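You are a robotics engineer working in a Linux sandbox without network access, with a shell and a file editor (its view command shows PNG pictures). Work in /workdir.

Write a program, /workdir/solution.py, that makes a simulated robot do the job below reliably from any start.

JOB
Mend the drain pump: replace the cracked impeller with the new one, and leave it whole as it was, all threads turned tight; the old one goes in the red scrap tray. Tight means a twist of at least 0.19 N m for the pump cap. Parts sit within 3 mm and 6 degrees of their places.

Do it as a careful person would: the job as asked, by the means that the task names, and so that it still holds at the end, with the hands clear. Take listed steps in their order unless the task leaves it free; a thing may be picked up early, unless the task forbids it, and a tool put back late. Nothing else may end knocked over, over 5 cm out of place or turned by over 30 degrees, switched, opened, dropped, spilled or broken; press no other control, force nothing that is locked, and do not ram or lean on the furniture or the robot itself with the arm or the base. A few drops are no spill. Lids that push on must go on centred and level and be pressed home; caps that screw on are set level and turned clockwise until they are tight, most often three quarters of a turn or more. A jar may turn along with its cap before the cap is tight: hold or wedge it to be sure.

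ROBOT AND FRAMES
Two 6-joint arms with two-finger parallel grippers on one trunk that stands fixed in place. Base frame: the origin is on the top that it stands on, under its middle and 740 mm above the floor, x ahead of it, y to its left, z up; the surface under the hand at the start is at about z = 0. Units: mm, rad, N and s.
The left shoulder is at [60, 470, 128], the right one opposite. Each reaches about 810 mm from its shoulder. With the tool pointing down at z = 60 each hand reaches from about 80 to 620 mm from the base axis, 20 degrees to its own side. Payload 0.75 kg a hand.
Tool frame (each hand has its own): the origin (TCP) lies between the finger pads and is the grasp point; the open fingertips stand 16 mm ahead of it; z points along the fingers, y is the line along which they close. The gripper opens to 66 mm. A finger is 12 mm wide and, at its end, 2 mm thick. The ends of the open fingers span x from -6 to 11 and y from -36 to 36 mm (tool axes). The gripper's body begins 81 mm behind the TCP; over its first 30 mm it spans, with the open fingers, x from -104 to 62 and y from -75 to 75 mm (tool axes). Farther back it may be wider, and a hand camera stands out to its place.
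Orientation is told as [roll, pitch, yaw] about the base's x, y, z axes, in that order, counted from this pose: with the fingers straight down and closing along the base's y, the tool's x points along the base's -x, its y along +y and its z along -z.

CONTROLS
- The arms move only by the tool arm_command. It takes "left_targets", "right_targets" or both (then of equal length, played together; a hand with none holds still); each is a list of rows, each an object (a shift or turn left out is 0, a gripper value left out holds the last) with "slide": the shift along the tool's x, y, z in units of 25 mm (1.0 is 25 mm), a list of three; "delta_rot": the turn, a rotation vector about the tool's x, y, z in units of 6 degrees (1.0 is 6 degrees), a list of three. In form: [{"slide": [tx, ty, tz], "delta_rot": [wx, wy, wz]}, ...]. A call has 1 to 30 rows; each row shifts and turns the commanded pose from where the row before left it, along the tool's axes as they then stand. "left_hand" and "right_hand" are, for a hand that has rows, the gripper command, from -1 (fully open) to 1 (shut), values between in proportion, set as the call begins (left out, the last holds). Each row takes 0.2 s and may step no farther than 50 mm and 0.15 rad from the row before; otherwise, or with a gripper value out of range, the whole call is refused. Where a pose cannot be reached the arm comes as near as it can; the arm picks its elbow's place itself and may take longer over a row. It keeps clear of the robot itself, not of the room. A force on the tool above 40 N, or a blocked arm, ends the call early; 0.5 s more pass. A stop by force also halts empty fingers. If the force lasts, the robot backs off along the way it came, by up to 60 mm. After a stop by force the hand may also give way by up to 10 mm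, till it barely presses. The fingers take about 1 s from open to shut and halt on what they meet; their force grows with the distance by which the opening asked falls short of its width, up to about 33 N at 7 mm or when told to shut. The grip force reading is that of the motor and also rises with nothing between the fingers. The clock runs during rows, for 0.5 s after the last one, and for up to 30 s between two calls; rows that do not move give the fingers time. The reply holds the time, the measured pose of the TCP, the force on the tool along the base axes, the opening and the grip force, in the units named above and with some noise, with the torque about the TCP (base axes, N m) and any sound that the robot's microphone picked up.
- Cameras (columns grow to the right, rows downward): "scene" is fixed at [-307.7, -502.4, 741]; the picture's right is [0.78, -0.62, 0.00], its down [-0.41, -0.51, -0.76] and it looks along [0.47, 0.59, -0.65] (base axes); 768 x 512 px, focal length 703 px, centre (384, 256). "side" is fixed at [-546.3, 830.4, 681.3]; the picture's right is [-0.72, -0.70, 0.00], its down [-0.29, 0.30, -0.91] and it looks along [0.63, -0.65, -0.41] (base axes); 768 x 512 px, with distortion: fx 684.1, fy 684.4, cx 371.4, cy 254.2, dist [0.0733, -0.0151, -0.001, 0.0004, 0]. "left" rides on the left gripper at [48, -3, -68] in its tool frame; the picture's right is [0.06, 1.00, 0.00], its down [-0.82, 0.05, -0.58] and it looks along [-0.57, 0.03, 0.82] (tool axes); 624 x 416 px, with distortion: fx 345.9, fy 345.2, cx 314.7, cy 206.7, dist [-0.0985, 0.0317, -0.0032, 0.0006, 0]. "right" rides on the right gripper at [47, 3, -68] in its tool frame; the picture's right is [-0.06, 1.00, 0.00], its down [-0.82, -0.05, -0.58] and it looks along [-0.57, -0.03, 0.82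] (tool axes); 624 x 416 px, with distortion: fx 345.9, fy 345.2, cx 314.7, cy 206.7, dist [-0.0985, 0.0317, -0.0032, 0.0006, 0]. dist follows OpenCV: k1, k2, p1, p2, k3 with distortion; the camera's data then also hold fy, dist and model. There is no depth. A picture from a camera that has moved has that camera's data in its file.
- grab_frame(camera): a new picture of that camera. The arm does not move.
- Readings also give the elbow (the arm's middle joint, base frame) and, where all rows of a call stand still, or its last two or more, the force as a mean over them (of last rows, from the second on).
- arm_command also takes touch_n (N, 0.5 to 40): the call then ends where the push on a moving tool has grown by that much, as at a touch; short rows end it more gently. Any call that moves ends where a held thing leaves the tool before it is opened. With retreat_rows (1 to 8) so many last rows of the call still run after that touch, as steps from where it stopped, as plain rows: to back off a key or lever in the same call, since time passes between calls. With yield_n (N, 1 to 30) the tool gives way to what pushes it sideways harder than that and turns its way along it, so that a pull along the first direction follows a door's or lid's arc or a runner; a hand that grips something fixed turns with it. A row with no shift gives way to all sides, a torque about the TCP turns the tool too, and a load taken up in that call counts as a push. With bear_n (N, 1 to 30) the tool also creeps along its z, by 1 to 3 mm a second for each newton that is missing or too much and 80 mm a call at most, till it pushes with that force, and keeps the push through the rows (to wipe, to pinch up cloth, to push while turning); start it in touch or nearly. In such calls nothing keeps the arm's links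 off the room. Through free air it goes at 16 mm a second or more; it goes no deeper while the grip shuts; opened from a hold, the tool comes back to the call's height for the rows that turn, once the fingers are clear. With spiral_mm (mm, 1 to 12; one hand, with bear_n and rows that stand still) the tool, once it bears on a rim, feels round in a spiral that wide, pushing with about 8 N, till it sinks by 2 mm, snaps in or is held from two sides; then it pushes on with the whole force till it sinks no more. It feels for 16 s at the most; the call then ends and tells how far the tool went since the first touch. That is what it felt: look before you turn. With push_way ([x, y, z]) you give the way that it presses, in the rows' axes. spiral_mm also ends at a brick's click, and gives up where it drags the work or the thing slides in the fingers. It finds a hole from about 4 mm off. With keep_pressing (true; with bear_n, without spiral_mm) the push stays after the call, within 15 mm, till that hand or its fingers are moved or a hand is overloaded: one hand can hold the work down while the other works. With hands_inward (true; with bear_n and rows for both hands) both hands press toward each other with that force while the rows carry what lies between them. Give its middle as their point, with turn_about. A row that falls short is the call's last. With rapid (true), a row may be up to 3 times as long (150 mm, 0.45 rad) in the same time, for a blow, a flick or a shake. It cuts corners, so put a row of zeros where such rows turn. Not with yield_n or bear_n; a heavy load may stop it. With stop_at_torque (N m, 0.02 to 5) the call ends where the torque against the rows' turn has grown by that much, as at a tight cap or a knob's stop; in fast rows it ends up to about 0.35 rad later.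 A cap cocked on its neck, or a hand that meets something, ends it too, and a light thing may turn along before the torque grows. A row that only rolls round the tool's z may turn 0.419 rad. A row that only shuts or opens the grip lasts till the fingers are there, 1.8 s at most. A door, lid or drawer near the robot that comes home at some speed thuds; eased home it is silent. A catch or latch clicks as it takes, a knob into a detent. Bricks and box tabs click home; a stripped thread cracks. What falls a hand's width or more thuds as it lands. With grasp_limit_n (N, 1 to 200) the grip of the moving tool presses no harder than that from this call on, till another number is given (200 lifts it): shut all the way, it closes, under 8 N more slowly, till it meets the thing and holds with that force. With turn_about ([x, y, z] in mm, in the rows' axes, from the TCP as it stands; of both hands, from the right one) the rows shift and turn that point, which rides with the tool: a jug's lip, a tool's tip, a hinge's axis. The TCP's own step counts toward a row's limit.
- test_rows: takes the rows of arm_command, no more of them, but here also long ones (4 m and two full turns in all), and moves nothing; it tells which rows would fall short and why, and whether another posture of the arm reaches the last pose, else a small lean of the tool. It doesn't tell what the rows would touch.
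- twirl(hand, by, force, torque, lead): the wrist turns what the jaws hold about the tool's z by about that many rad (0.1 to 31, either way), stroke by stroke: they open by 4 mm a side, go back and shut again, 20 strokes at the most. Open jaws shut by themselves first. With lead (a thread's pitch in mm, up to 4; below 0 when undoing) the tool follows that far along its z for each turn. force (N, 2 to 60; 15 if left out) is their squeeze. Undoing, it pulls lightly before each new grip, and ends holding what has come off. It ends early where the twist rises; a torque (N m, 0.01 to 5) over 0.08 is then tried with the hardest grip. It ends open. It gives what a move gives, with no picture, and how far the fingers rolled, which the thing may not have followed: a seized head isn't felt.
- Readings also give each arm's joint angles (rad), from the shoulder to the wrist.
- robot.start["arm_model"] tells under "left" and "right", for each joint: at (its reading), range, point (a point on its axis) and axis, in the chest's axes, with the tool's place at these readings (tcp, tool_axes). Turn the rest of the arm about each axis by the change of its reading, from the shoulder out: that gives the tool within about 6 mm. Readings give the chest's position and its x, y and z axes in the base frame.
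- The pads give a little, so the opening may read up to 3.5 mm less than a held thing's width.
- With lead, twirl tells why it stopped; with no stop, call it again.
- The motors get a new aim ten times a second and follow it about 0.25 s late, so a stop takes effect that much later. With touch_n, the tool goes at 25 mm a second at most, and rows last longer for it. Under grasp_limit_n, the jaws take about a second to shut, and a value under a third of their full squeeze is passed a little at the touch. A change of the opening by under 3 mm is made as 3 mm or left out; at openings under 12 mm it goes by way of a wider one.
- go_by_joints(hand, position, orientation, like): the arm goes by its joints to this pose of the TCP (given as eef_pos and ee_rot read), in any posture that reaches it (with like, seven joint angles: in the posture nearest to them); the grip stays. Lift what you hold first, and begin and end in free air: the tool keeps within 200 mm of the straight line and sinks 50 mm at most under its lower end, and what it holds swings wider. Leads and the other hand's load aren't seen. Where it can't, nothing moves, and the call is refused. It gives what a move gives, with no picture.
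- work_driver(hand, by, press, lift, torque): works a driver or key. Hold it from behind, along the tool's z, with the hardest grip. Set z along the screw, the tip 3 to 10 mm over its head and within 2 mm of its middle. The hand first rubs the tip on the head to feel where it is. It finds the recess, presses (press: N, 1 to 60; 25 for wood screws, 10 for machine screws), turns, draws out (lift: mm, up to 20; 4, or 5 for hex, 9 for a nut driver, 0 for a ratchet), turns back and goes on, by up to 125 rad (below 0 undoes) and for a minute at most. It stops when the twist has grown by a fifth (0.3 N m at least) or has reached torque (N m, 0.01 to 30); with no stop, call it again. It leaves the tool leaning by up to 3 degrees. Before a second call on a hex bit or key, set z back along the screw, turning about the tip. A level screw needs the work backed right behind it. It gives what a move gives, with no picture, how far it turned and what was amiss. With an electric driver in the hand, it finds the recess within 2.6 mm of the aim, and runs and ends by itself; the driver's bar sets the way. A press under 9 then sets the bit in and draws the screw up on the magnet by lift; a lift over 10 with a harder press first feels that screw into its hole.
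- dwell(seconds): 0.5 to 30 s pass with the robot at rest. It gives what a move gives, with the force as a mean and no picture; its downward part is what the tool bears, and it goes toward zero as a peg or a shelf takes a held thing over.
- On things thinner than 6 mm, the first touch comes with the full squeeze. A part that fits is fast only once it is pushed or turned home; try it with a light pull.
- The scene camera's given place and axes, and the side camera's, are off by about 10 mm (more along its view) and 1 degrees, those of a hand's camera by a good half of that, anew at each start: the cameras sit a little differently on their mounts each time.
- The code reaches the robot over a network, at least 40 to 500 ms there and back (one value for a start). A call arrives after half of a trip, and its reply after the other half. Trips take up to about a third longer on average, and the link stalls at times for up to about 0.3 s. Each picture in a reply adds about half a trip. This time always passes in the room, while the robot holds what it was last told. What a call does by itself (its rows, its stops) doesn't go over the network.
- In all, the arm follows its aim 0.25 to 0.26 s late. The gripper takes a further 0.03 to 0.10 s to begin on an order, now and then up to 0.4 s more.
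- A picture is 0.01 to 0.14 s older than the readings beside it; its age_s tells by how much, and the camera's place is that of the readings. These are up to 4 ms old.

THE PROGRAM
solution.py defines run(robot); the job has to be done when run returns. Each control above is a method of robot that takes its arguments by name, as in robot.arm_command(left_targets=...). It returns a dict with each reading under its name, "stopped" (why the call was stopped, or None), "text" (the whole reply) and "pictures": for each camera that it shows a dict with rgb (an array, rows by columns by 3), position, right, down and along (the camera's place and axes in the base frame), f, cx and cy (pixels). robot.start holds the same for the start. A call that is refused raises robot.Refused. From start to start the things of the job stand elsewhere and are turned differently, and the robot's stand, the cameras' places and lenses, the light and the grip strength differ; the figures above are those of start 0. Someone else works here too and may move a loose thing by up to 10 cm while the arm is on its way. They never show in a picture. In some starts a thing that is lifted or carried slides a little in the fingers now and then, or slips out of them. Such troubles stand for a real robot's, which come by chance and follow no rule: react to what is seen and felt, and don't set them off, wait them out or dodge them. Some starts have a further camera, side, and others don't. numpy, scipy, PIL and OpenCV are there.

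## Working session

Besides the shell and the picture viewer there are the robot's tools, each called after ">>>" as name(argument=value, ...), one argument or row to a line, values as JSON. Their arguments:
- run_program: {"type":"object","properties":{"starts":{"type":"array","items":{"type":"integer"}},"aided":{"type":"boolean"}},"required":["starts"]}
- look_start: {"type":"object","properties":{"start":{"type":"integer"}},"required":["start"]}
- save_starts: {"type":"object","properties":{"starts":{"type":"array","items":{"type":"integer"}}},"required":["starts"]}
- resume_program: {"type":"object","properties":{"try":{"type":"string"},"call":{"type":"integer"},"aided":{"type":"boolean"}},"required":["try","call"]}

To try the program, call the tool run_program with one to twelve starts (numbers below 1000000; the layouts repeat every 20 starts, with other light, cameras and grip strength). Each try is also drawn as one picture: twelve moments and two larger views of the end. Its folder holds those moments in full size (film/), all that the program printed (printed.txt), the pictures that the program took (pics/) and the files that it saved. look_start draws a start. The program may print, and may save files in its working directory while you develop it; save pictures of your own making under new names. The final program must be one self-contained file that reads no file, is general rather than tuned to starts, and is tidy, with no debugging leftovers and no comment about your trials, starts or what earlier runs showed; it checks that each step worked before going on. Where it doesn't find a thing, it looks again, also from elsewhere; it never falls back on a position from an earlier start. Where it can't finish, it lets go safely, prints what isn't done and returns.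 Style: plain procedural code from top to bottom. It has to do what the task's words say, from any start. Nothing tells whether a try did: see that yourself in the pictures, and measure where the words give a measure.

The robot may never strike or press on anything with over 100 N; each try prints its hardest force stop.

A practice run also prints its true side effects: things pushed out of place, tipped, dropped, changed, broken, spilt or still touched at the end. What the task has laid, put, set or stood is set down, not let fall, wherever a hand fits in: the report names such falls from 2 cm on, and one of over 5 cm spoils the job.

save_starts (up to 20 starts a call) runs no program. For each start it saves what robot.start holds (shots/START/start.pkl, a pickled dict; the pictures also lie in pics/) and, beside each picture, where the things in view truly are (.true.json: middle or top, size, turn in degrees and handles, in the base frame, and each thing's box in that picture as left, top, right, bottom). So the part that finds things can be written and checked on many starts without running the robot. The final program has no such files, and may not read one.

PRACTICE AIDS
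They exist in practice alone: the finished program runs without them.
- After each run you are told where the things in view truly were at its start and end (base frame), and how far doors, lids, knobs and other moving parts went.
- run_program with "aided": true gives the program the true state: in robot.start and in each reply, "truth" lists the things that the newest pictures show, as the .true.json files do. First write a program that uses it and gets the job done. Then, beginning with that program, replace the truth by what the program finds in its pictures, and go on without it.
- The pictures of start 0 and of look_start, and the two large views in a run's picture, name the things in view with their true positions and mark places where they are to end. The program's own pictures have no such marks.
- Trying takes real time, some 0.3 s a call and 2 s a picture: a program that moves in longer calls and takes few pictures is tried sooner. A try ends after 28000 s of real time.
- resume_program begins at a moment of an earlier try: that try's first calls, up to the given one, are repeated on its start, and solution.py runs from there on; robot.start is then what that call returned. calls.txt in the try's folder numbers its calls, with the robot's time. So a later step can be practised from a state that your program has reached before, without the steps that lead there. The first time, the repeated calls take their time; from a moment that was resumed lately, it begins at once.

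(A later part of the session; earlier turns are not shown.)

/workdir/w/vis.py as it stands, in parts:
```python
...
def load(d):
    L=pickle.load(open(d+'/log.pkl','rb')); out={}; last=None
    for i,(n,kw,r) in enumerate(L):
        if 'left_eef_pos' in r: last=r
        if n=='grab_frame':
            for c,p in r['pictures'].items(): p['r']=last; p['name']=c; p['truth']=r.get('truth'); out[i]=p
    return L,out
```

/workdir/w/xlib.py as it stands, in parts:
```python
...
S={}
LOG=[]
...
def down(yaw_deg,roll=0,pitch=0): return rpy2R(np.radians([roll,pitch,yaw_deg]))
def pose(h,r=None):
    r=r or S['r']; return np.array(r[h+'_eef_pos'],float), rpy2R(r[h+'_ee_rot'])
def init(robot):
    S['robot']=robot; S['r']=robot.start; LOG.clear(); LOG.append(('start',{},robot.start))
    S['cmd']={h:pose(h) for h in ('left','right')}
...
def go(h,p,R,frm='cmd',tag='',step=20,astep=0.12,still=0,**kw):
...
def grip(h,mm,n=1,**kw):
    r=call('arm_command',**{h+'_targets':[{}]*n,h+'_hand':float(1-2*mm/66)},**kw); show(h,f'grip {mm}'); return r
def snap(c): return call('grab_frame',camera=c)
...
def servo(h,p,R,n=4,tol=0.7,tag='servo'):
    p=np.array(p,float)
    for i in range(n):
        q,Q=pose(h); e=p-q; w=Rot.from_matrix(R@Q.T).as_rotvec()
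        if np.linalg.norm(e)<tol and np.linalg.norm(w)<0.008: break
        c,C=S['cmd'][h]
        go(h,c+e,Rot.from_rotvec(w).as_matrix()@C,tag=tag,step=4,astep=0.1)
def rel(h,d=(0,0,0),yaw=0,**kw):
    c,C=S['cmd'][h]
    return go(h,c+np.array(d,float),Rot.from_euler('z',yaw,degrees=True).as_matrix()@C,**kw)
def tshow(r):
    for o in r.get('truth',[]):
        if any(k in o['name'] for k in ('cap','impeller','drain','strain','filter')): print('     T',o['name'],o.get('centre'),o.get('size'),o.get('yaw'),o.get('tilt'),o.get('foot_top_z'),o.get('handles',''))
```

View /workdir/w/m1.png

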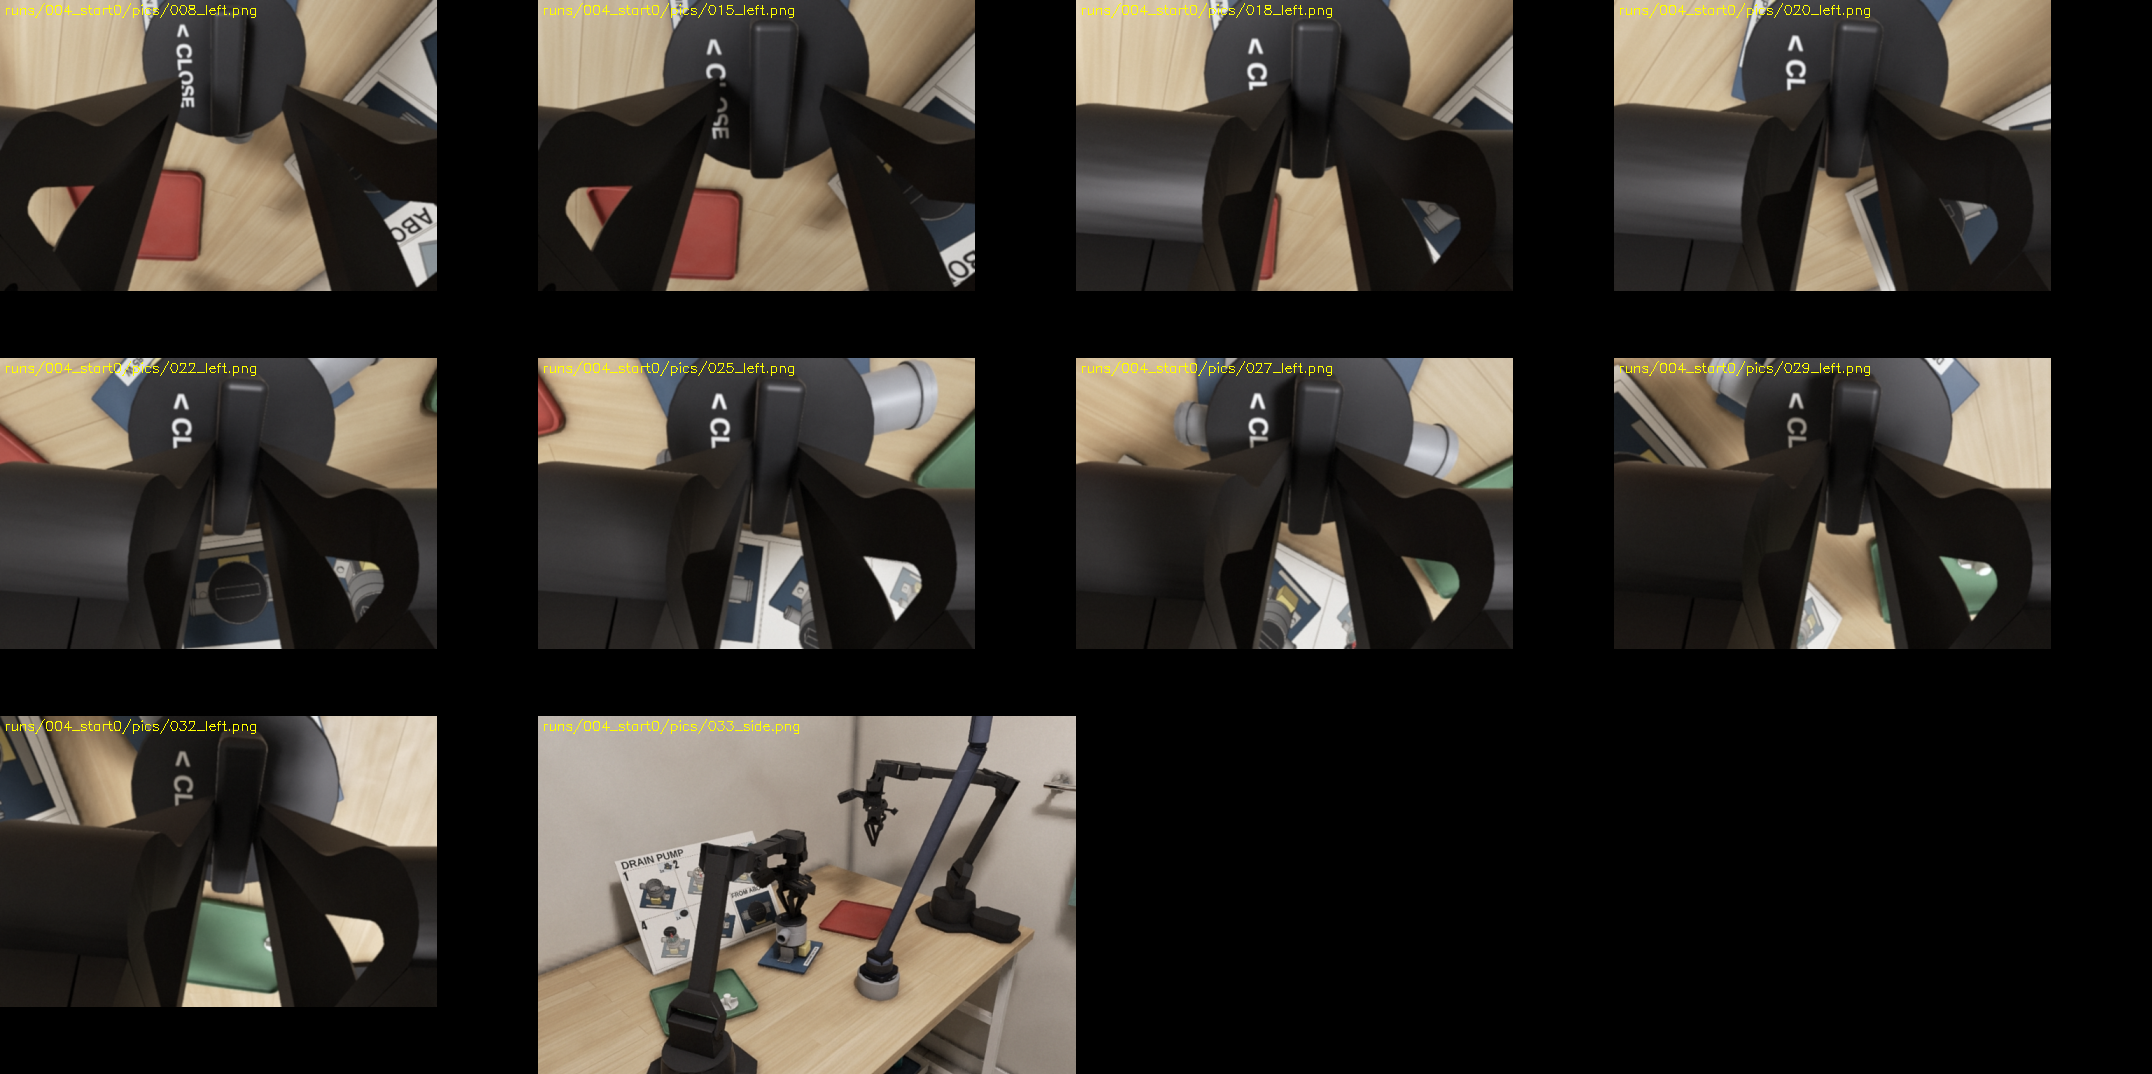

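```bash
cd /workdir; cat >> w/xlib.py <<'E'
def save():
    pickle.dump(LOG,open('log.pkl','wb')); pickle.dump(S['cmd'],open('cmd.pkl','wb'))
def setcmd(d):
    S['cmd']=pickle.load(open('/workdir/runs/'+d+'/cmd.pkl','rb'))
E
cat > w/e4.py <<'E'
def run(robot):
    init(robot)
    try:
        h='left'
        q,Q=pose(h); S['cmd'][h]=(q-np.array([-3.1,2.9,1.8]),Rot.from_rotvec(-np.radians([.83,.2,-.9])).as_matrix()@Q)
        grip(h,35)
        rel(h,(0,0,30),step=10); rel(h,yaw=-90,astep=0.14); rel(h,yaw=-90,astep=0.14); rel(h,(0,0,-30),step=4)
        servo(h,[255,39,136],down(-97))
        grip(h,0,3); tshow(snap(h))
        for k in range(6):
            rel(h,(0,0,0.3),yaw=30,tag='turn',astep=0.1)
            rel(h,(0,0,6),step=2,tag='try lift'); tshow(snap(h))
            rel(h,(0,0,-6),step=2,tag='back')
        snap('side')
    finally:
        save()
E
cat w/xlib.py w/e4.py > solution.py
```

```text
(no output)
```

>>> resume_program(
  try="runs/004_start0",
  call=28,
  aided=true,
)

```text
start 0: the program ran to its end; ended at 72 s after 36 calls; force stops 0; side effects: pump cap is still touched; picture: runs/005_start0/film.png
truly, at the start (base frame, mm): drain pump middle [255.0, 39.0, 54.0], turned -66.0 degrees; new impeller middle [204.0, 296.0, 17.0], turned -108.0 degrees; pump cap middle [255.0, 39.0, 115.0], turned -66.0 degrees; pump scrap top [258.0, -250.0, 4.0], turned -70.0 degrees; pump leaflet middle [509.0, 132.0, 133.0], turned -95.0 degrees; red scrap tray middle [258.0, -250.0, 6.0], turned -70.0 degrees; green spares tray middle [258.0, 325.0, 6.0], turned -108.0 degrees
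truly, at the end (base frame, mm): drain pump middle [256.0, 41.0, 54.0], turned -65.0 degrees; new impeller middle [204.0, 296.0, 17.0], turned -108.0 degrees; pump cap middle [256.0, 41.0, 118.0], turned -100.0 degrees; pump scrap top [258.0, -250.0, 4.0], turned -70.0 degrees; red scrap tray middle [258.0, -250.0, 6.0], turned -70.0 degrees; pump leaflet middle [509.0, 132.0, 133.0], turned -95.0 degrees; green spares tray middle [258.0, 325.0, 6.0], turned -108.0 degrees
23] back err=[-1.8  0.3 -3.2] [ 0.85  0.36 -0.98] t=58.4 left p=[253.0, 40.7, 134.4] rot=[ 0.52  0.29 -7.39] F=[1.4, -3.4, 2.9] T=[0.04, 0.22, -0.04] op=13.0 gf=33.4 
[24] turn err=[-1.8  0.1 -3.2] [ 0.5   0.28 -1.18] t=60.3 left p=[253.0, 40.5, 134.7] rot=[ 0.29 -0.11 22.4 ] F=[-1.2, 0.4, -0.1] T=[0.17, 0.2, -0.09] op=13.0 gf=32.5 
[25] try lift err=[-1.8  0.3 -9.2] [ 0.61  0.32 -1.01] t=61.5 left p=[253.0, 40.7, 134.7] rot=[ 0.4  -0.11 22.57] F=[-3.4, 4.0, -11.8] T=[-0.52, 0.03, -0.03] op=13.0 gf=33.1 
     T drain pump [255.0, 40.0, 54.0] [160.0, 130.0, 108.0] -65.0 0 [0.0, 108.0] 
     T new impeller [204.0, 296.0, 17.0] [48.0, 48.0, 26.0] -108.0 0 [4.0, 30.0] 
     T pump cap [255.0, 40.0, 117.0] [84.0, 84.0, 34.0] -160.0 0 [100.0, 134.0] [[255.0, 40.0, 125.0]]
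[27] back err=[-1.8  0.3 -3.2] [ 0.61  0.32 -1.01] t=62.9 left p=[253.0, 40.7, 134.7] rot=[ 0.4  -0.11 22.57] F=[-0.2, -1.0, 0.8] T=[0.07, 0.18, -0.06] op=13.0 gf=33.0 
[28] turn err=[-1.7  0.1 -3.4] [ 0.44  0.39 -1.1 ] t=64.7 left p=[253.1, 40.5, 134.8] rot=[ 0.29 -0.29 52.48] F=[0.1, 1.6, 0.5] T=[0.31, 0.29, -0.06] op=13.0 gf=33.0 
[29] try lift err=[-1.5  0.6 -9.3] [ 0.59  0.41 -0.7 ] t=65.9 left p=[253.3, 41.0, 134.9] rot=[ 0.4  -0.4  52.88] F=[-2.0, 5.2, -11.2] T=[-0.45, 0.05, -0.03] op=13.0 gf=33.0 
     T drain pump [255.0, 41.0, 54.0] [160.0, 130.0, 108.0] -65.0 0 [0.0, 108.0] 
     T new impeller [204.0, 296.0, 17.0] [48.0, 48.0, 26.0] -108.0 0 [4.0, 30.0] 
     T pump cap [255.0, 41.0, 118.0] [84.0, 84.0, 34.0] -130.0 0 [100.0, 135.0] [[255.0, 41.0, 126.0]]
[31] back err=[-1.5  0.5 -3.3] [ 0.75  0.44 -0.7 ] t=67.3 left p=[253.3, 40.9, 134.9] rot=[ 0.52 -0.52 52.88] F=[0.1, 0.5, 1.9] T=[0.2, 0.22, -0.03] op=13.0 gf=32.4 
[32] turn err=[-1.3  0.4 -3.5] [ 0.49  0.23 -0.96] t=69.1 left p=[253.5, 40.8, 135.0] rot=[ 0.   -0.63 82.62] F=[-1.4, 2.6, 0.0] T=[0.21, 0.36, -0.05] op=13.0 gf=32.8 
[33] try lift err=[-1.3  0.7 -9.3] [ 0.67  0.32 -0.56] t=70.3 left p=[253.5, 41.1, 135.2] rot=[ 0.11 -0.8  83.02] F=[-2.8, 6.0, -14.1] T=[-0.43, 0.03, -0.02] op=13.0 gf=33.2 
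     T drain pump [256.0, 41.0, 54.0] [160.0, 130.0, 108.0] -65.0 0 [0.0, 108.0] 
     T new impeller [204.0, 296.0, 17.0] [48.0, 48.0, 26.0] -108.0 0 [4.0, 30.0] 
     T pump cap [256.0, 41.0, 118.0] [84.0, 84.0, 34.0] -100.0 0 [101.0, 135.0] [[256.0, 41.0, 126.0]]
[35] back err=[-1.3  0.7 -3.4] [ 0.67  0.32 -0.56] t=71.7 left p=[253.5, 41.1, 135.1] rot=[ 0.11 -0.8  83.02] F=[-0.7, 2.6, -0.1] T=[0.15, 0.31, -0.01] op=13.0 gf=32.7
```

```bash
cd /workdir; d=$(ls -d runs/*|tail -1); echo $d; grep -v "T drain\|T new" $d/printed.txt | head -c 5000
```

```text
runs/005_start0
[1] grip 35 t=30.1 left p=[255.6, 38.4, 135.3] rot=[-0.57 -0.17 83.88] F=[-1.5, 3.5, 0.3] T=[0.13, 0.13, -0.02] op=34.9 gf=0.2 
[2]  err=[-0.6  0.5 -7.5] [ 0.79 -0.14 -0.39] t=31.4 left p=[255.8, 38.5, 156.4] rot=[-0.23 -0.69 84.11] F=[-1.8, 2.6, -3.4] T=[-0.11, -0.17, 0.05] op=34.9 gf=0.0 
[3]  err=[-0.4  0.5 -4.5] [ 0.68 -0.13 -0.28] t=34.4 left p=[256.0, 38.5, 159.4] rot=[ 0.52  0.06 -5.79] F=[-1.3, 2.9, -2.6] T=[-0.21, -0.04, 0.01] op=34.9 gf=0.0 
[4]  err=[-0.2  0.2 -1.2] [ 0.38 -0.21 -0.18] t=37.4 left p=[256.2, 38.2, 162.7] rot=[  0.     0.52 -95.68] F=[-2.5, 5.4, -2.3] T=[-0.16, -0.13, 0.0] op=34.9 gf=0.0 
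[5]  err=[-0.1 -0.8  5.8] [-0.28 -0.43 -0.29] t=39.6 left p=[256.3, 37.2, 139.7] rot=[  0.29  -0.11 -95.8 ] F=[-0.2, -1.0, 3.0] T=[0.19, 0.06, -0.02] op=34.9 gf=0.0 
[6] servo err=[ 0.2 -1.   3.9] [-0.07 -0.57 -0.18] t=40.6 left p=[255.3, 38.8, 134.1] rot=[  0.11   0.23 -96.89] F=[0.8, -2.3, 3.4] T=[0.23, 0.0, -0.01] op=34.9 gf=0.1 
[7] servo err=[ 0.4 -1.1  1.8] [ 0.14 -0.71 -0.07] t=41.5 left p=[255.2, 38.9, 133.9] rot=[  0.11   0.23 -96.89] F=[-0.7, -1.7, 1.1] T=[0.05, -0.07, 0.01] op=34.9 gf=0.0 
[8] servo err=[ 0.2 -1.4 -0.7] [ 0.13 -0.3  -0.58] t=42.3 left p=[254.8, 38.7, 133.5] rot=[ -0.4   -0.06 -97.52] F=[2.3, -4.3, 1.1] T=[-0.11, -0.12, -0.02] op=34.9 gf=0.1 
[9] servo err=[ 1.2 -0.7 -3. ] [ 0.44 -0.22 -0.41] t=43.1 left p=[256.0, 39.7, 133.7] rot=[ -0.11   0.29 -96.83] F=[2.1, -6.0, 0.5] T=[-0.08, 0.07, -0.01] op=34.9 gf=0.0 
[10] grip 0 t=44.8 left p=[253.3, 40.4, 133.8] rot=[ -0.29   0.69 -97.12] F=[-2.0, 0.0, -0.2] T=[-0.02, 0.02, 0.0] op=13.0 gf=32.8 
     T pump cap [255.0, 39.0, 116.0] [84.0, 84.0, 34.0] 81.0 0 [99.0, 133.0] [[255.0, 39.0, 124.0]]
[12] turn err=[-1.7  0.  -3. ] [ 0.88  0.13 -1.19] t=46.7 left p=[253.1, 40.4, 134.0] rot=[ -0.06   0.69 -67.61] F=[1.3, -1.9, -0.3] T=[0.08, 0.27, -0.11] op=13.1 gf=33.0 
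[13] try lift err=[-1.6  0.5 -8.8] [ 1.07  0.27 -0.56] t=48.2 left p=[253.2, 40.9, 134.2] rot=[ -0.11   0.92 -66.98] F=[-2.8, 5.7, -14.4] T=[-0.52, 0.03, 0.01] op=13.1 gf=33.3 
     T pump cap [255.0, 40.0, 117.0] [84.0, 84.0, 34.0] 111.0 0 [99.0, 134.0] [[255.0, 40.0, 125.0]]
[15] back err=[-1.6  0.7 -2.9] [ 0.86  0.18 -0.51] t=49.5 left p=[253.2, 41.1, 134.1] rot=[ -0.11   0.69 -66.92] F=[3.2, -7.1, 5.9] T=[0.46, 0.34, -0.02] op=13.1 gf=32.8 
[16] turn err=[-1.8  0.5 -2.9] [ 0.9   0.25 -0.71] t=51.4 left p=[253.0, 40.9, 134.4] rot=[  0.29   0.57 -37.13] F=[0.4, -2.4, 1.7] T=[0.13, 0.57, -0.06] op=13.1 gf=33.0 
[17] try lift err=[-1.8  0.5 -8.8] [ 0.91  0.17 -0.6 ] t=52.6 left p=[253.0, 40.9, 134.5] rot=[  0.34   0.52 -37.01] F=[-0.8, 1.1, -7.5] T=[-0.36, 0.3, -0.06] op=13.1 gf=33.0 
     T pump cap [255.0, 40.0, 117.0] [84.0, 84.0, 34.0] 141.0 0 [100.0, 134.0] [[255.0, 40.0, 125.0]]
[19] back err=[-1.8  0.5 -2.9] [ 0.83  0.16 -0.48] t=54.0 left p=[253.0, 40.9, 134.4] rot=[  0.29   0.46 -36.9 ] F=[2.2, -5.3, 6.6] T=[0.2, 0.55, -0.08] op=13.1 gf=32.8 
[20] turn err=[-1.9  0.3 -2.9] [ 0.72  0.26 -1.2 ] t=55.8 left p=[252.9, 40.7, 134.7] rot=[ 0.4   0.17 -7.62] F=[0.7, -3.3, 0.9] T=[0.1, 0.31, -0.09] op=13.0 gf=33.2 
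[21] try lift err=[-1.8  0.3 -9.1] [ 0.85  0.36 -0.98] t=57.0 left p=[253.0, 40.7, 134.5] rot=[ 0.52  0.29 -7.39] F=[-3.2, 5.8, -14.5] T=[-0.62, -0.09, 0.01] op=13.0 gf=33.1 
     T pump cap [255.0, 40.0, 117.0] [84.0, 84.0, 34.0] 170.0 0 [100.0, 134.0] [[255.0, 40.0, 125.0]]
[23] back err=[-1.8  0.3 -3.2] [ 0.85  0.36 -0.98] t=58.4 left p=[253.0, 40.7, 134.4] rot=[ 0.52  0.29 -7.39] F=[1.4, -3.4, 2.9] T=[0.04, 0.22, -0.04] op=13.0 gf=33.4 
[24] turn err=[-1.8  0.1 -3.2] [ 0.5   0.28 -1.18] t=60.3 left p=[253.0, 40.5, 134.7] rot=[ 0.29 -0.11 22.4 ] F=[-1.2, 0.4, -0.1] T=[0.17, 0.2, -0.09] op=13.0 gf=32.5 
[25] try lift err=[-1.8  0.3 -9.2] [ 0.61  0.32 -1.01] t=61.5 left p=[253.0, 40.7, 134.7] rot=[ 0.4  -0.11 22.57] F=[-3.4, 4.0, -11.8] T=[-0.52, 0.03, -0.03] op=13.0 gf=33.1 
     T pump cap [255.0, 40.0, 117.0] [84.0, 84.0, 34.0] -160.0 0 [100.0, 134.0] [[255.0, 40.0, 125.0]]
[27] back err=[-1.8  0.3 -3.2] [ 0.61  0.32 -1.01] t=62.9 left p=[253.0, 40.7, 134.7] rot=[ 0.4  -0.11 22.57] F=[-0.2, -1.0, 0.8] T=[0.07, 0.18, -0.06] op=13.0 gf=33.0 
[28] turn err=[-1.7  0.1 -3.4] [ 0.44  0.39 -1.1 ] t=64.7 left p=[253.1, 40.5, 134.8] rot=[ 0.29 -0.29 52.48] F=[0.1, 1.6, 0.5] T=[0.31, 0.29, -0.06] op=13.0 gf=33.0 
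[29] try lift err=[-1.5  0.6 -9.3] [ 0.59  0.41 -0.7 ] t=65.9 left p=[253.3, 41.0, 134.9] rot=[ 0.4  -0.4  52.88] F=[-2.0, 5.2, -11.2] T=[-0.45, 0.05, -0.03] op=13.0 gf=33.0 
     T pump cap [255.0, 41.0, 118.0] [84.0, 84.0, 34.0] -130.0 0 [100.0, 135.0] [[255.0, 41.0, 126.0]]
[31] back err=[-1.5  0.5 -3.3] [ 0.75  0.44 -0.7 ] t=67.3 left p=[253.3, 40.9, 134.9] rot=[ 0.52 -0.52 52.88] F=[0.1, 0.5, 1.9] T=[0.2, 0.22, -0.03] op=13.0 gf=32.4 
[32] turn err=[-1.3  0.4 -3.5] [ 0.49  0.23 -0.96] t=69.1 left p=[253.5, 40.8, 135.0] rot=[ 0.   -0.63 82.62] F=[-1.4, 2.6, 0.0] T=[0.21, 0.36, -0.05] op=13.0 gf=32.8 
[33] try lift err=[-1.3  0.7 -9.3] [ 0.67  0.32 -0.
```

```bash
cd /workdir; cat > w/e5.py <<'E'
def run(robot):
    init(robot)
    try:
        h='left'; setcmd('005_start0')
        grip(h,35)
        rel(h,(0,0,30),step=10); rel(h,yaw=-90,astep=0.14); rel(h,yaw=-90,astep=0.14); rel(h,(0,0,-30),step=4)
        servo(h,[255,41,138],down(-98))
        grip(h,0,3); tshow(snap(h))
        for k in range(6):
            rel(h,(0,0,0.3),yaw=30,tag='turn',astep=0.1)
            rel(h,(0,0,6),step=2,tag='try lift'); r=snap(h); tshow(r)
            rel(h,(0,0,-6),step=2,tag='back')
        snap('side')
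    finally:
        save()
E
cat w/xlib.py w/e5.py > solution.py
```

```text
(no output)
```

>>> resume_program(
  try="runs/005_start0",
  call=64,
  aided=true,
)

```text
start 0: the program ran to its end; ended at 115 s after 36 calls; force stops 0; side effects: pump cap is still touched; picture: runs/006_start0/film.png
truly, at the start (base frame, mm): drain pump middle [255.0, 39.0, 54.0], turned -66.0 degrees; new impeller middle [204.0, 296.0, 17.0], turned -108.0 degrees; pump cap middle [255.0, 39.0, 115.0], turned -66.0 degrees; pump scrap top [258.0, -250.0, 4.0], turned -70.0 degrees; pump leaflet middle [509.0, 132.0, 133.0], turned -95.0 degrees; red scrap tray middle [258.0, -250.0, 6.0], turned -70.0 degrees; green spares tray middle [258.0, 325.0, 6.0], turned -108.0 degrees
truly, at the end (base frame, mm): drain pump middle [256.0, 43.0, 54.0], turned -63.0 degrees; new impeller middle [204.0, 296.0, 17.0], turned -108.0 degrees; pump cap middle [256.0, 43.0, 119.0], turned 79.0 degrees; pump scrap top [258.0, -250.0, 4.0], turned -70.0 degrees; red scrap tray middle [258.0, -250.0, 6.0], turned -70.0 degrees; pump leaflet middle [509.0, 132.0, 133.0], turned -95.0 degrees; green spares tray middle [258.0, 325.0, 6.0], turned -108.0 degrees
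 2.8 -9. ] [1.49 0.73 0.05] t=101.3 left p=[254.4, 43.6, 136.5] rot=[ 1.66  0.11 -7.56] F=[0.2, 0.5, -0.4] T=[-0.12, 0.27, 0.03] op=13.1 gf=33.7 
[24] turn err=[-0.1  3.3 -8.9] [ 1.22  0.5  -0.66] t=103.1 left p=[254.4, 44.1, 136.9] rot=[ 1.6  -0.8  21.72] F=[1.0, 0.5, 1.8] T=[-0.11, 0.22, -0.04] op=13.1 gf=32.7 
[25] try lift err=[ -0.1   3.3 -14.9] [ 1.22  0.5  -0.6 ] t=104.4 left p=[254.4, 44.1, 136.9] rot=[ 1.6  -0.8  21.77] F=[-2.6, 7.8, -15.2] T=[-0.56, -0.06, -0.04] op=13.1 gf=33.1 
     T drain pump [256.0, 43.0, 54.0] [160.0, 130.0, 108.0] -63.0 0 [0.0, 108.0] 
     T new impeller [204.0, 296.0, 17.0] [48.0, 48.0, 26.0] -108.0 0 [4.0, 30.0] 
     T pump cap [256.0, 43.0, 119.0] [84.0, 84.0, 34.0] 20.0 0 [102.0, 136.0] [[256.0, 43.0, 127.0]]
[27] back err=[-0.1  3.3 -8.9] [ 1.22  0.5  -0.49] t=105.8 left p=[254.4, 44.1, 136.9] rot=[ 1.6  -0.8  21.89] F=[0.6, -0.6, -0.1] T=[0.1, 0.18, -0.08] op=13.1 gf=32.8 
[28] turn err=[-0.4  3.7 -8.9] [ 1.03  0.21 -0.81] t=107.6 left p=[254.1, 44.5, 137.2] rot=[ 1.09 -1.49 51.57] F=[-2.0, 7.2, -0.9] T=[-0.07, 0.06, -0.08] op=13.0 gf=33.0 
[29] try lift err=[ -0.4   3.6 -14.8] [ 1.3   0.37 -0.69] t=108.8 left p=[254.1, 44.4, 137.3] rot=[ 1.38 -1.6  51.68] F=[-4.8, 9.7, -12.6] T=[-0.45, -0.17, -0.02] op=13.0 gf=33.3 
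     T drain pump [256.0, 43.0, 54.0] [160.0, 130.0, 108.0] -63.0 0 [0.0, 108.0] 
     T new impeller [204.0, 296.0, 17.0] [48.0, 48.0, 26.0] -108.0 0 [4.0, 30.0] 
     T pump cap [256.0, 43.0, 119.0] [84.0, 84.0, 34.0] 49.0 0 [102.0, 136.0] [[256.0, 43.0, 127.0]]
[31] back err=[-0.3  3.6 -8.8] [ 1.42  0.43 -0.57] t=110.2 left p=[254.2, 44.4, 137.3] rot=[ 1.49 -1.66 51.8 ] F=[-1.0, 2.6, 0.3] T=[0.14, 0.06, -0.05] op=13.0 gf=32.8 
[32] turn err=[-0.5  4.  -8.9] [ 1.4   0.09 -0.91] t=112.0 left p=[254.0, 44.8, 137.5] rot=[ 0.57 -2.18 81.47] F=[-3.3, 9.8, -7.0] T=[0.05, 0.19, -0.08] op=13.0 gf=32.8 
[33] try lift err=[ -0.5   3.9 -14.8] [ 1.64  0.18 -0.68] t=113.2 left p=[254.0, 44.7, 137.6] rot=[ 0.69 -2.41 81.7 ] F=[-4.1, 10.3, -16.4] T=[-0.37, -0.06, -0.09] op=13.0 gf=33.0 
     T drain pump [256.0, 43.0, 54.0] [160.0, 130.0, 108.0] -63.0 0 [0.0, 108.0] 
     T new impeller [204.0, 296.0, 17.0] [48.0, 48.0, 26.0] -108.0 0 [4.0, 30.0] 
     T pump cap [256.0, 43.0, 119.0] [84.0, 84.0, 34.0] 79.0 0 [102.0, 136.0] [[256.0, 43.0, 127.0]]
[35] back err=[-0.5  3.9 -8.9] [ 1.66  0.29 -0.68] t=114.6 left p=[254.0, 44.7, 137.5] rot=[ 0.8  -2.41 81.7 ] F=[-3.1, 8.2, -5.6] T=[-0.04, 0.1, -0.09] op=13.0 gf=32.8
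```

```bash
cd /workdir; d=$(ls -d runs/*|tail -1); echo $d; tail -3 $d/calls.txt; grep -v "T drain\|T new" $d/printed.txt | head -c 4000
```

```text
runs/006_start0
98 113.3 s grab_frame
99 114.6 s arm_command
100 114.7 s grab_frame
[1] grip 35 t=73.1 left p=[255.2, 39.9, 135.2] rot=[-0.4  -0.57 82.96] F=[2.0, -4.4, 1.2] T=[0.12, 0.13, -0.01] op=34.9 gf=0.2 
[2]  err=[  0.2   0.7 -12.5] [ 1.24  0.26 -0.5 ] t=74.4 left p=[255.0, 41.1, 156.0] rot=[ 0.11 -1.38 83.08] F=[-0.3, -0.5, -3.8] T=[-0.14, -0.1, 0.05] op=34.9 gf=0.0 
[3]  err=[ -0.4  -0.1 -10. ] [ 1.29  0.2  -0.29] t=77.4 left p=[254.4, 40.3, 158.5] rot=[ 0.97  0.17 -6.7 ] F=[1.3, -3.2, -1.6] T=[-0.02, -0.06, 0.01] op=34.9 gf=0.0 
[4]  err=[-1.2  0.4 -9.3] [ 1.11  0.16 -0.18] t=80.4 left p=[253.6, 40.8, 159.2] rot=[ -0.57   0.92 -96.6 ] F=[2.1, -4.8, -1.5] T=[0.05, 0.07, 0.0] op=34.9 gf=0.0 
[5]  err=[-0.5 -0.7 -1. ] [ 0.15 -0.19 -0.3 ] t=82.6 left p=[254.3, 39.7, 137.5] rot=[ -0.11   0.   -96.72] F=[1.5, -5.1, 2.2] T=[0.18, 0.08, -0.01] op=34.9 gf=0.0 
[6] servo err=[-0.4 -0.4 -2.9] [ 0.34 -0.05 -0.39] t=83.5 left p=[255.1, 41.3, 136.1] rot=[ -0.17   0.17 -98.09] F=[1.0, -3.9, 1.5] T=[0.08, 0.06, 0.01] op=34.9 gf=0.0 
[7] servo err=[ 0.   0.  -4.8] [ 0.65  0.08 -0.48] t=84.3 left p=[255.4, 41.4, 136.1] rot=[ -0.17   0.29 -98.09] F=[1.1, -3.6, 0.9] T=[0.0, 0.1, -0.01] op=34.9 gf=0.0 
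[8] servo err=[ 0.5  0.2 -6.6] [ 0.84  0.17 -0.4 ] t=85.3 left p=[255.5, 41.2, 136.2] rot=[ -0.11   0.17 -97.92] F=[3.0, -6.2, -0.1] T=[0.15, 0.14, -0.05] op=34.9 gf=0.1 
[9] servo err=[ 1.3 -0.2 -8.9] [0.84 0.17 0.03] t=86.1 left p=[255.8, 40.6, 135.7] rot=[  0.     0.   -97.57] F=[4.6, -9.3, 0.2] T=[-0.02, 0.0, -0.02] op=34.9 gf=0.2 
[10] grip 0 t=87.7 left p=[253.7, 41.0, 135.6] rot=[ -0.4    0.23 -98.09] F=[2.5, -6.5, 0.5] T=[0.15, 0.09, 0.01] op=13.0 gf=32.9 
     T pump cap [256.0, 41.0, 118.0] [84.0, 84.0, 34.0] -100.0 0 [101.0, 135.0] [[256.0, 41.0, 126.0]]
[12] turn err=[-0.5  0.3 -9.1] [ 0.95  0.57 -0.81] t=89.7 left p=[254.0, 41.1, 135.8] rot=[  0.11   0.29 -68.41] F=[3.8, -6.1, 0.6] T=[0.18, 0.53, -0.06] op=13.1 gf=32.8 
[13] try lift err=[ -0.3   2.  -15. ] [ 1.38  0.57 -0.  ] t=90.9 left p=[254.2, 42.8, 135.9] rot=[  0.29   0.69 -67.61] F=[-1.2, 3.8, -11.2] T=[-0.67, 0.11, 0.09] op=13.1 gf=33.3 
     T pump cap [256.0, 43.0, 118.0] [84.0, 84.0, 34.0] -70.0 0 [101.0, 135.0] [[256.0, 43.0, 126.0]]
[15] back err=[-0.3  2.1 -9.1] [ 1.38  0.57 -0.  ] t=92.3 left p=[254.2, 42.9, 135.8] rot=[  0.29   0.69 -67.61] F=[2.6, -3.8, 0.0] T=[0.04, 0.48, 0.03] op=13.1 gf=33.6 
[16] turn err=[ 0.   2.3 -9.1] [ 1.08  0.54 -0.72] t=94.3 left p=[254.5, 43.1, 136.1] rot=[  0.8    0.29 -38.33] F=[0.1, 0.6, -0.5] T=[-0.15, 0.28, -0.06] op=13.1 gf=33.0 
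[17] try lift err=[ -0.2   2.5 -15.1] [ 1.15  0.64 -0.38] t=95.5 left p=[254.3, 43.3, 136.1] rot=[  0.8    0.4  -37.99] F=[-2.8, 6.8, -11.2] T=[-0.6, -0.08, -0.01] op=13.1 gf=33.2 
     T pump cap [256.0, 43.0, 118.0] [84.0, 84.0, 34.0] -40.0 0 [101.0, 135.0] [[256.0, 43.0, 126.0]]
[19] back err=[-0.2  2.5 -9.1] [ 1.15  0.64 -0.38] t=96.9 left p=[254.3, 43.3, 136.1] rot=[  0.8    0.4  -37.99] F=[0.7, -2.0, 0.5] T=[0.02, 0.2, -0.01] op=13.1 gf=32.8 
[20] turn err=[-0.1  2.9 -9. ] [ 0.93  0.45 -0.41] t=98.7 left p=[254.4, 43.7, 136.5] rot=[ 1.15 -0.23 -8.02] F=[-2.9, 7.3, -4.9] T=[-0.4, 0.31, -0.03] op=13.1 gf=33.3 
[21] try lift err=[ -0.1   2.9 -15. ] [1.43 0.74 0.05] t=99.9 left p=[254.4, 43.7, 136.5] rot=[ 1.6   0.11 -7.56] F=[-4.4, 10.3, -13.3] T=[-0.75, -0.07, 0.02] op=13.1 gf=32.8 
     T pump cap [256.0, 43.0, 119.0] [84.0, 84.0, 34.0] -10.0 0 [101.0, 136.0] [[256.0, 43.0, 127.0]]
[23] back err=[-0.1  2.8 -9. ] [1.49 0.73 0.05] t=101.3 left p=[254.4, 43.6, 136.5] rot=[ 1.66  0.11 -7.56] F=[0.2, 0.5, -0.4] T=[-0.12, 0.27, 0.03] op=13.1 gf=33.7 
[24] turn err=[-0.1  3.3 -8.9] [ 1.22  0.5  -0.66] t=103.1 left p=[254.4, 44.1, 136.9] rot=[ 1.6  -0.8  21.72] F=[1.0, 0.5, 1.8] T=[-0.11, 0.22, -0.04] op=13.1 gf=32.7 
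[25] try lift err=[ -0.1   3.3 -14.9] [ 1.22  0.5  -0.6 ] t=104.4 left p=[254.4, 44.1, 136.9] rot=[ 1.6  -0.8  21.77] F=[-2.6, 7.8, -15.2] T=[-0.56, -0.06, -0.04] op=13.1 gf=33.1 
     T pump cap [256.0, 43.0, 119.0] [84.0, 84.0, 34.0] 20.0 0 [102.0, 136.0] [[256.0, 43.
```

```bash
cd /workdir; cat > w/e5.py <<'E'
def run(robot):
    init(robot)
    try:
        h='left'; setcmd('006_start0')
        grip(h,35)
        rel(h,(0,0,30),step=10); rel(h,yaw=-90,astep=0.14); rel(h,yaw=-90,astep=0.14); rel(h,(0,0,-30),step=4)
        servo(h,[254.5,44,138],down(-99),n=2)
        grip(h,0,3); tshow(snap(h))
        for k in range(6):
            rel(h,(0,0,0.3),yaw=30,tag='turn',astep=0.1)
            z=pose(h)[0][2]
            rel(h,(0,0,8),step=2,tag='try lift'); r=snap(h); tshow(r)
            if pose(h)[0][2]>z+1.5: 
                rel(h,(0,0,20),step=2,tag='lift'); r=snap(h); tshow(r); break
            rel(h,(0,0,-8),step=2,tag='back')
        snap('side')
    finally:
        save()
E
cat w/xlib.py w/e5.py > solution.py
```

```text
(no output)
```

>>> resume_program(
  try="runs/006_start0",
  call=100,
  aided=true,
)

```text
start 0: the program ran to its end; ended at 159 s after 34 calls; force stops 0; side effects: pump cap is still touched; picture: runs/007_start0/film.png
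truly, at the start (base frame, mm): drain pump middle [255.0, 39.0, 54.0], turned -66.0 degrees; new impeller middle [204.0, 296.0, 17.0], turned -108.0 degrees; pump cap middle [255.0, 39.0, 115.0], turned -66.0 degrees; pump scrap top [258.0, -250.0, 4.0], turned -70.0 degrees; pump leaflet middle [509.0, 132.0, 133.0], turned -95.0 degrees; red scrap tray middle [258.0, -250.0, 6.0], turned -70.0 degrees; green spares tray middle [258.0, 325.0, 6.0], turned -108.0 degrees
truly, at the end (base frame, mm): drain pump middle [255.0, 48.0, 54.0], turned -62.0 degrees; new impeller middle [204.0, 296.0, 17.0], turned -108.0 degrees; pump cap middle [255.0, 48.0, 121.0], turned -102.0 degrees; pump scrap top [258.0, -250.0, 4.0], turned -70.0 degrees; red scrap tray middle [258.0, -250.0, 6.0], turned -70.0 degrees; pump leaflet middle [509.0, 132.0, 133.0], turned -95.0 degrees; green spares tray middle [258.0, 325.0, 6.0], turned -108.0 degrees
  3.2 -8.4] [ 1.52  0.46 -0.49] t=143.9 left p=[253.9, 48.4, 136.6] rot=[ 1.43  0.4  -9.17] F=[0.4, 0.1, 3.4] T=[0.0, 0.43, 0.0] op=13.1 gf=32.6 
[22] turn err=[-1.   3.4 -8.4] [ 1.28  0.49 -0.8 ] t=145.7 left p=[253.9, 48.6, 136.9] rot=[ 1.38 -0.29 20.51] F=[0.1, -1.1, 5.3] T=[0.13, 0.34, -0.04] op=13.1 gf=33.4 
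[23] try lift err=[ -1.2   3.3 -16.3] [ 1.28  0.49 -0.63] t=147.1 left p=[253.7, 48.5, 137.0] rot=[ 1.38 -0.29 20.68] F=[-3.2, 10.0, -18.7] T=[-0.52, -0.12, -0.05] op=13.0 gf=32.7 
     T drain pump [255.0, 48.0, 54.0] [160.0, 130.0, 108.0] -62.0 0 [0.0, 108.0] 
     T new impeller [204.0, 296.0, 17.0] [48.0, 48.0, 26.0] -108.0 0 [4.0, 30.0] 
     T pump cap [255.0, 48.0, 120.0] [84.0, 84.0, 34.0] -162.0 0 [103.0, 137.0] [[255.0, 48.0, 128.0]]
[25] back err=[-1.2  3.2 -8.4] [ 1.28  0.49 -0.63] t=148.7 left p=[253.7, 48.4, 136.9] rot=[ 1.38 -0.29 20.68] F=[0.1, -0.2, 5.7] T=[0.22, 0.28, -0.04] op=13.1 gf=32.6 
[26] turn err=[-1.3  3.5 -8.4] [ 1.26  0.37 -1.  ] t=150.5 left p=[253.6, 48.7, 137.2] rot=[ 1.09 -1.03 50.31] F=[-3.5, 8.6, -1.1] T=[0.0, 0.08, -0.07] op=13.0 gf=32.5 
[27] try lift err=[ -1.3   3.5 -16.3] [ 1.49  0.57 -0.6 ] t=151.9 left p=[253.6, 48.7, 137.3] rot=[ 1.38 -1.09 50.71] F=[-4.0, 8.8, -15.9] T=[-0.47, -0.22, -0.08] op=13.0 gf=33.3 
     T drain pump [255.0, 48.0, 54.0] [160.0, 130.0, 108.0] -62.0 0 [0.0, 108.0] 
     T new impeller [204.0, 296.0, 17.0] [48.0, 48.0, 26.0] -108.0 0 [4.0, 30.0] 
     T pump cap [255.0, 48.0, 120.0] [84.0, 84.0, 34.0] -132.0 0 [103.0, 138.0] [[255.0, 48.0, 128.0]]
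[29] back err=[-1.3  3.4 -8.4] [ 1.49  0.57 -0.6 ] t=153.5 left p=[253.6, 48.6, 137.2] rot=[ 1.38 -1.09 50.71] F=[-2.2, 3.4, 1.1] T=[0.26, 0.1, -0.05] op=13.0 gf=32.7 
[30] turn err=[-1.6  3.5 -8.5] [ 1.52  0.45 -0.69] t=155.3 left p=[253.3, 48.7, 137.4] rot=[ 0.69 -1.72 80.62] F=[-2.3, 5.5, 4.4] T=[0.3, 0.39, -0.09] op=13.0 gf=32.8 
[31] try lift err=[ -1.6   3.6 -16.4] [ 1.46  0.47 -0.52] t=156.8 left p=[253.3, 48.8, 137.5] rot=[ 0.69 -1.66 80.79] F=[-4.5, 10.0, -14.4] T=[-0.25, 0.03, -0.05] op=13.0 gf=32.8 
     T drain pump [255.0, 48.0, 54.0] [160.0, 130.0, 108.0] -62.0 0 [0.0, 108.0] 
     T new impeller [204.0, 296.0, 17.0] [48.0, 48.0, 26.0] -108.0 0 [4.0, 30.0] 
     T pump cap [255.0, 48.0, 121.0] [84.0, 84.0, 34.0] -102.0 0 [104.0, 138.0] [[255.0, 48.0, 129.0]]
[33] back err=[-1.6  3.5 -8.5] [ 1.46  0.47 -0.52] t=158.3 left p=[253.3, 48.7, 137.4] rot=[ 0.69 -1.66 80.79] F=[1.2, -1.0, 4.7] T=[0.38, 0.33, -0.05] op=13.0 gf=33.8
```

```bash
cd /workdir; cat > w/e5.py <<'E'
def run(robot):
    init(robot)
    try:
        h='left'; setcmd('007_start0')
        off=False
        for s in range(3):
            grip(h,35)
            rel(h,(0,0,30),step=10); rel(h,yaw=-90,astep=0.14); rel(h,yaw=-90,astep=0.14); rel(h,(0,0,-30),step=4)
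            servo(h,[254,48,140],down(-100),n=2)
            grip(h,0,3); tshow(snap(h))
            for k in range(6):
                rel(h,(0,0,0.3),yaw=30,tag='turn',astep=0.1)
                z=pose(h)[0][2]
                rel(h,(0,0,8),step=2,tag='try lift')
                if pose(h)[0][2]>z+1.0: 
                    r=snap(h); tshow(r)
                    rel(h,(0,0,20),step=2,tag='lift'); r=snap(h); tshow(r); off=True; break
                rel(h,(0,0,-8),step=2,tag='back')
            if off: break
        snap('side')
    finally:
        save()
E
cat w/xlib.py w/e5.py > solution.py
```

```text
(no output)
```

>>> resume_program(
  try="runs/007_start0",
  call=134,
  aided=true,
)

```text
start 0: the program ran to its end; ended at 226 s after 45 calls; force stops 0; side effects: pump cap is still touched; picture: runs/008_start0/film.png
truly, at the start (base frame, mm): drain pump middle [255.0, 39.0, 54.0], turned -66.0 degrees; new impeller middle [204.0, 296.0, 17.0], turned -108.0 degrees; pump cap middle [255.0, 39.0, 115.0], turned -66.0 degrees; pump scrap top [258.0, -250.0, 4.0], turned -70.0 degrees; pump leaflet middle [509.0, 132.0, 133.0], turned -95.0 degrees; red scrap tray middle [258.0, -250.0, 6.0], turned -70.0 degrees; green spares tray middle [258.0, 325.0, 6.0], turned -108.0 degrees
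truly, at the end (base frame, mm): drain pump middle [255.0, 55.0, 54.0], turned -59.0 degrees; new impeller middle [204.0, 296.0, 17.0], turned -108.0 degrees; coin strainer middle [255.0, 55.0, 97.0], turned -59.0 degrees; pump cap middle [249.0, 55.0, 139.0], turned 138.0 degrees; pump scrap top [258.0, -250.0, 4.0], turned -70.0 degrees; red scrap tray middle [258.0, -250.0, 6.0], turned -70.0 degrees; pump leaflet middle [509.0, 132.0, 133.0], turned -95.0 degrees; green spares tray middle [258.0, 325.0, 6.0], turned -108.0 degrees
32]  err=[ 0.3 -0.8 -2.1] [ 0.11 -0.37 -0.46] t=211.5 left p=[254.3, 50.1, 146.7] rot=[  -0.11    0.   -100.32] F=[0.9, -2.0, 2.1] T=[0.12, 0.14, -0.01] op=34.9 gf=0.0 
[33] servo err=[ 1.1  0.3 -0.5] [-0.08 -0.45 -0.67] t=212.5 left p=[254.8, 49.1, 141.6] rot=[   0.11   -0.17 -100.21] F=[0.2, -0.3, 2.7] T=[0.18, 0.12, 0.01] op=34.9 gf=0.1 
[34] servo err=[ 1.1  0.8 -1.6] [ 0.04 -0.47 -0.25] t=213.3 left p=[254.0, 48.5, 138.9] rot=[  0.     0.11 -99.58] F=[-0.2, 2.4, 2.3] T=[0.15, 0.16, -0.02] op=34.9 gf=0.3 
[35] grip 0 t=214.9 left p=[251.5, 47.6, 138.6] rot=[ -0.23   0.   -99.69] F=[-3.1, 2.6, 3.6] T=[-0.07, -0.06, -0.01] op=13.1 gf=33.5 
     T drain pump [255.0, 55.0, 54.0] [160.0, 130.0, 108.0] -59.0 0 [0.0, 108.0] 
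     T new impeller [204.0, 296.0, 17.0] [48.0, 48.0, 26.0] -108.0 0 [4.0, 30.0] 
     T pump cap [255.0, 55.0, 122.0] [84.0, 84.0, 34.0] 79.0 0 [105.0, 139.0] [[255.0, 55.0, 130.0]]
[37] turn err=[ 2.8 -0.1 -2.1] [-0.11 -0.53 -0.86] t=216.9 left p=[255.7, 47.6, 138.7] rot=[  0.    -0.29 -70.19] F=[2.4, -4.8, 7.1] T=[0.45, 0.29, -0.08] op=13.1 gf=33.2 
[38] try lift err=[  3.    0.3 -10. ] [ 0.01 -0.36 -0.4 ] t=218.3 left p=[255.9, 48.0, 138.8] rot=[ -0.11  -0.11 -69.73] F=[-0.2, 1.7, -9.6] T=[-0.51, -0.06, -0.02] op=13.1 gf=33.1 
[39] back err=[ 2.9  0.2 -2.1] [ 0.01 -0.36 -0.4 ] t=219.8 left p=[255.8, 47.9, 138.7] rot=[ -0.11  -0.11 -69.73] F=[1.8, -2.7, 7.7] T=[0.26, 0.29, -0.07] op=13.1 gf=32.6 
[40] turn err=[ 5.9  2.3 -1.9] [ 0.3  -0.62 -0.78] t=221.6 left p=[258.8, 50.0, 139.2] rot=[  0.17  -0.29 -40.11] F=[2.0, 0.1, 6.9] T=[0.01, 0.16, -0.11] op=13.1 gf=33.0 
[41] try lift err=[ 4.2  3.3 -7.8] [ 0.74 -0.45  0.14] t=223.0 left p=[257.1, 51.0, 141.3] rot=[  0.4    0.11 -39.19] F=[-0.7, 6.0, -1.8] T=[-0.18, -0.13, 0.01] op=13.1 gf=32.9 
     T drain pump [255.0, 55.0, 54.0] [160.0, 130.0, 108.0] -59.0 0 [0.0, 108.0] 
     T new impeller [204.0, 296.0, 17.0] [48.0, 48.0, 26.0] -108.0 0 [4.0, 30.0] 
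     T pump cap [253.0, 56.0, 125.0] [84.0, 84.0, 34.0] 138.0 1 [107.0, 142.0] [[253.0, 56.0, 133.0]]
[43] lift err=[  0.7   1.8 -14.2] [ 1.17  0.08 -0.16] t=225.8 left p=[253.6, 49.5, 154.9] rot=[  0.4    0.8  -39.48] F=[-0.9, 3.5, -5.5] T=[-0.17, -0.15, -0.04] op=13.0 gf=32.8 
     T drain pump [255.0, 55.0, 54.0] [160.0, 130.0, 108.0] -59.0 0 [0.0, 108.0] 
     T new impeller [204.0, 296.0, 17.0] [48.0, 48.0, 26.0] -108.0 0 [4.0, 30.0] 
     T pump cap [249.0, 55.0, 139.0] [84.0, 84.0, 34.0] 138.0 1 [121.0, 157.0] [[249.0, 54.0, 147.0]]
```

```bash
cd /workdir; cat > w/e6.py <<'E'
def run(robot):
    init(robot)
    try:
        h='left'; setcmd('008_start0')
        rel(h,(0,0,40)); tshow(snap('side'))
        go(h,[330,330,200],down(-40)); 
        go(h,[290,330,70],down(-40)); 
        go(h,[290,330,20],down(-40),step=3,touch_n=4); tshow(snap(h))
        grip(h,35); rel(h,(0,0,60)); tshow(snap(h))
        go(h,[290,330,220],down(-59))
        d=np.array([np.cos(np.radians(-59)),np.sin(np.radians(-59)),0])
        c=np.array([255,55,0.])
        go(h,c-70*d+[0,0,230],down(-59),left_hand=-1); tshow(snap(h))
        go(h,c-30*d+[0,0,180],down(-59)); snap(h)
        go(h,c+[0,0,160],down(-59)); servo(h,c+[0,0,150],down(-59),n=2); snap(h)
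        grip(h,30); snap(h); snap('scene')
    finally:
        save()
E
sed -i "s/('cap','impeller','drain','strain','filter')/('cap','impeller','drain','strain')/" w/xlib.py
cat w/xlib.py w/e6.py > solution.py
```

```text
(no output)
```

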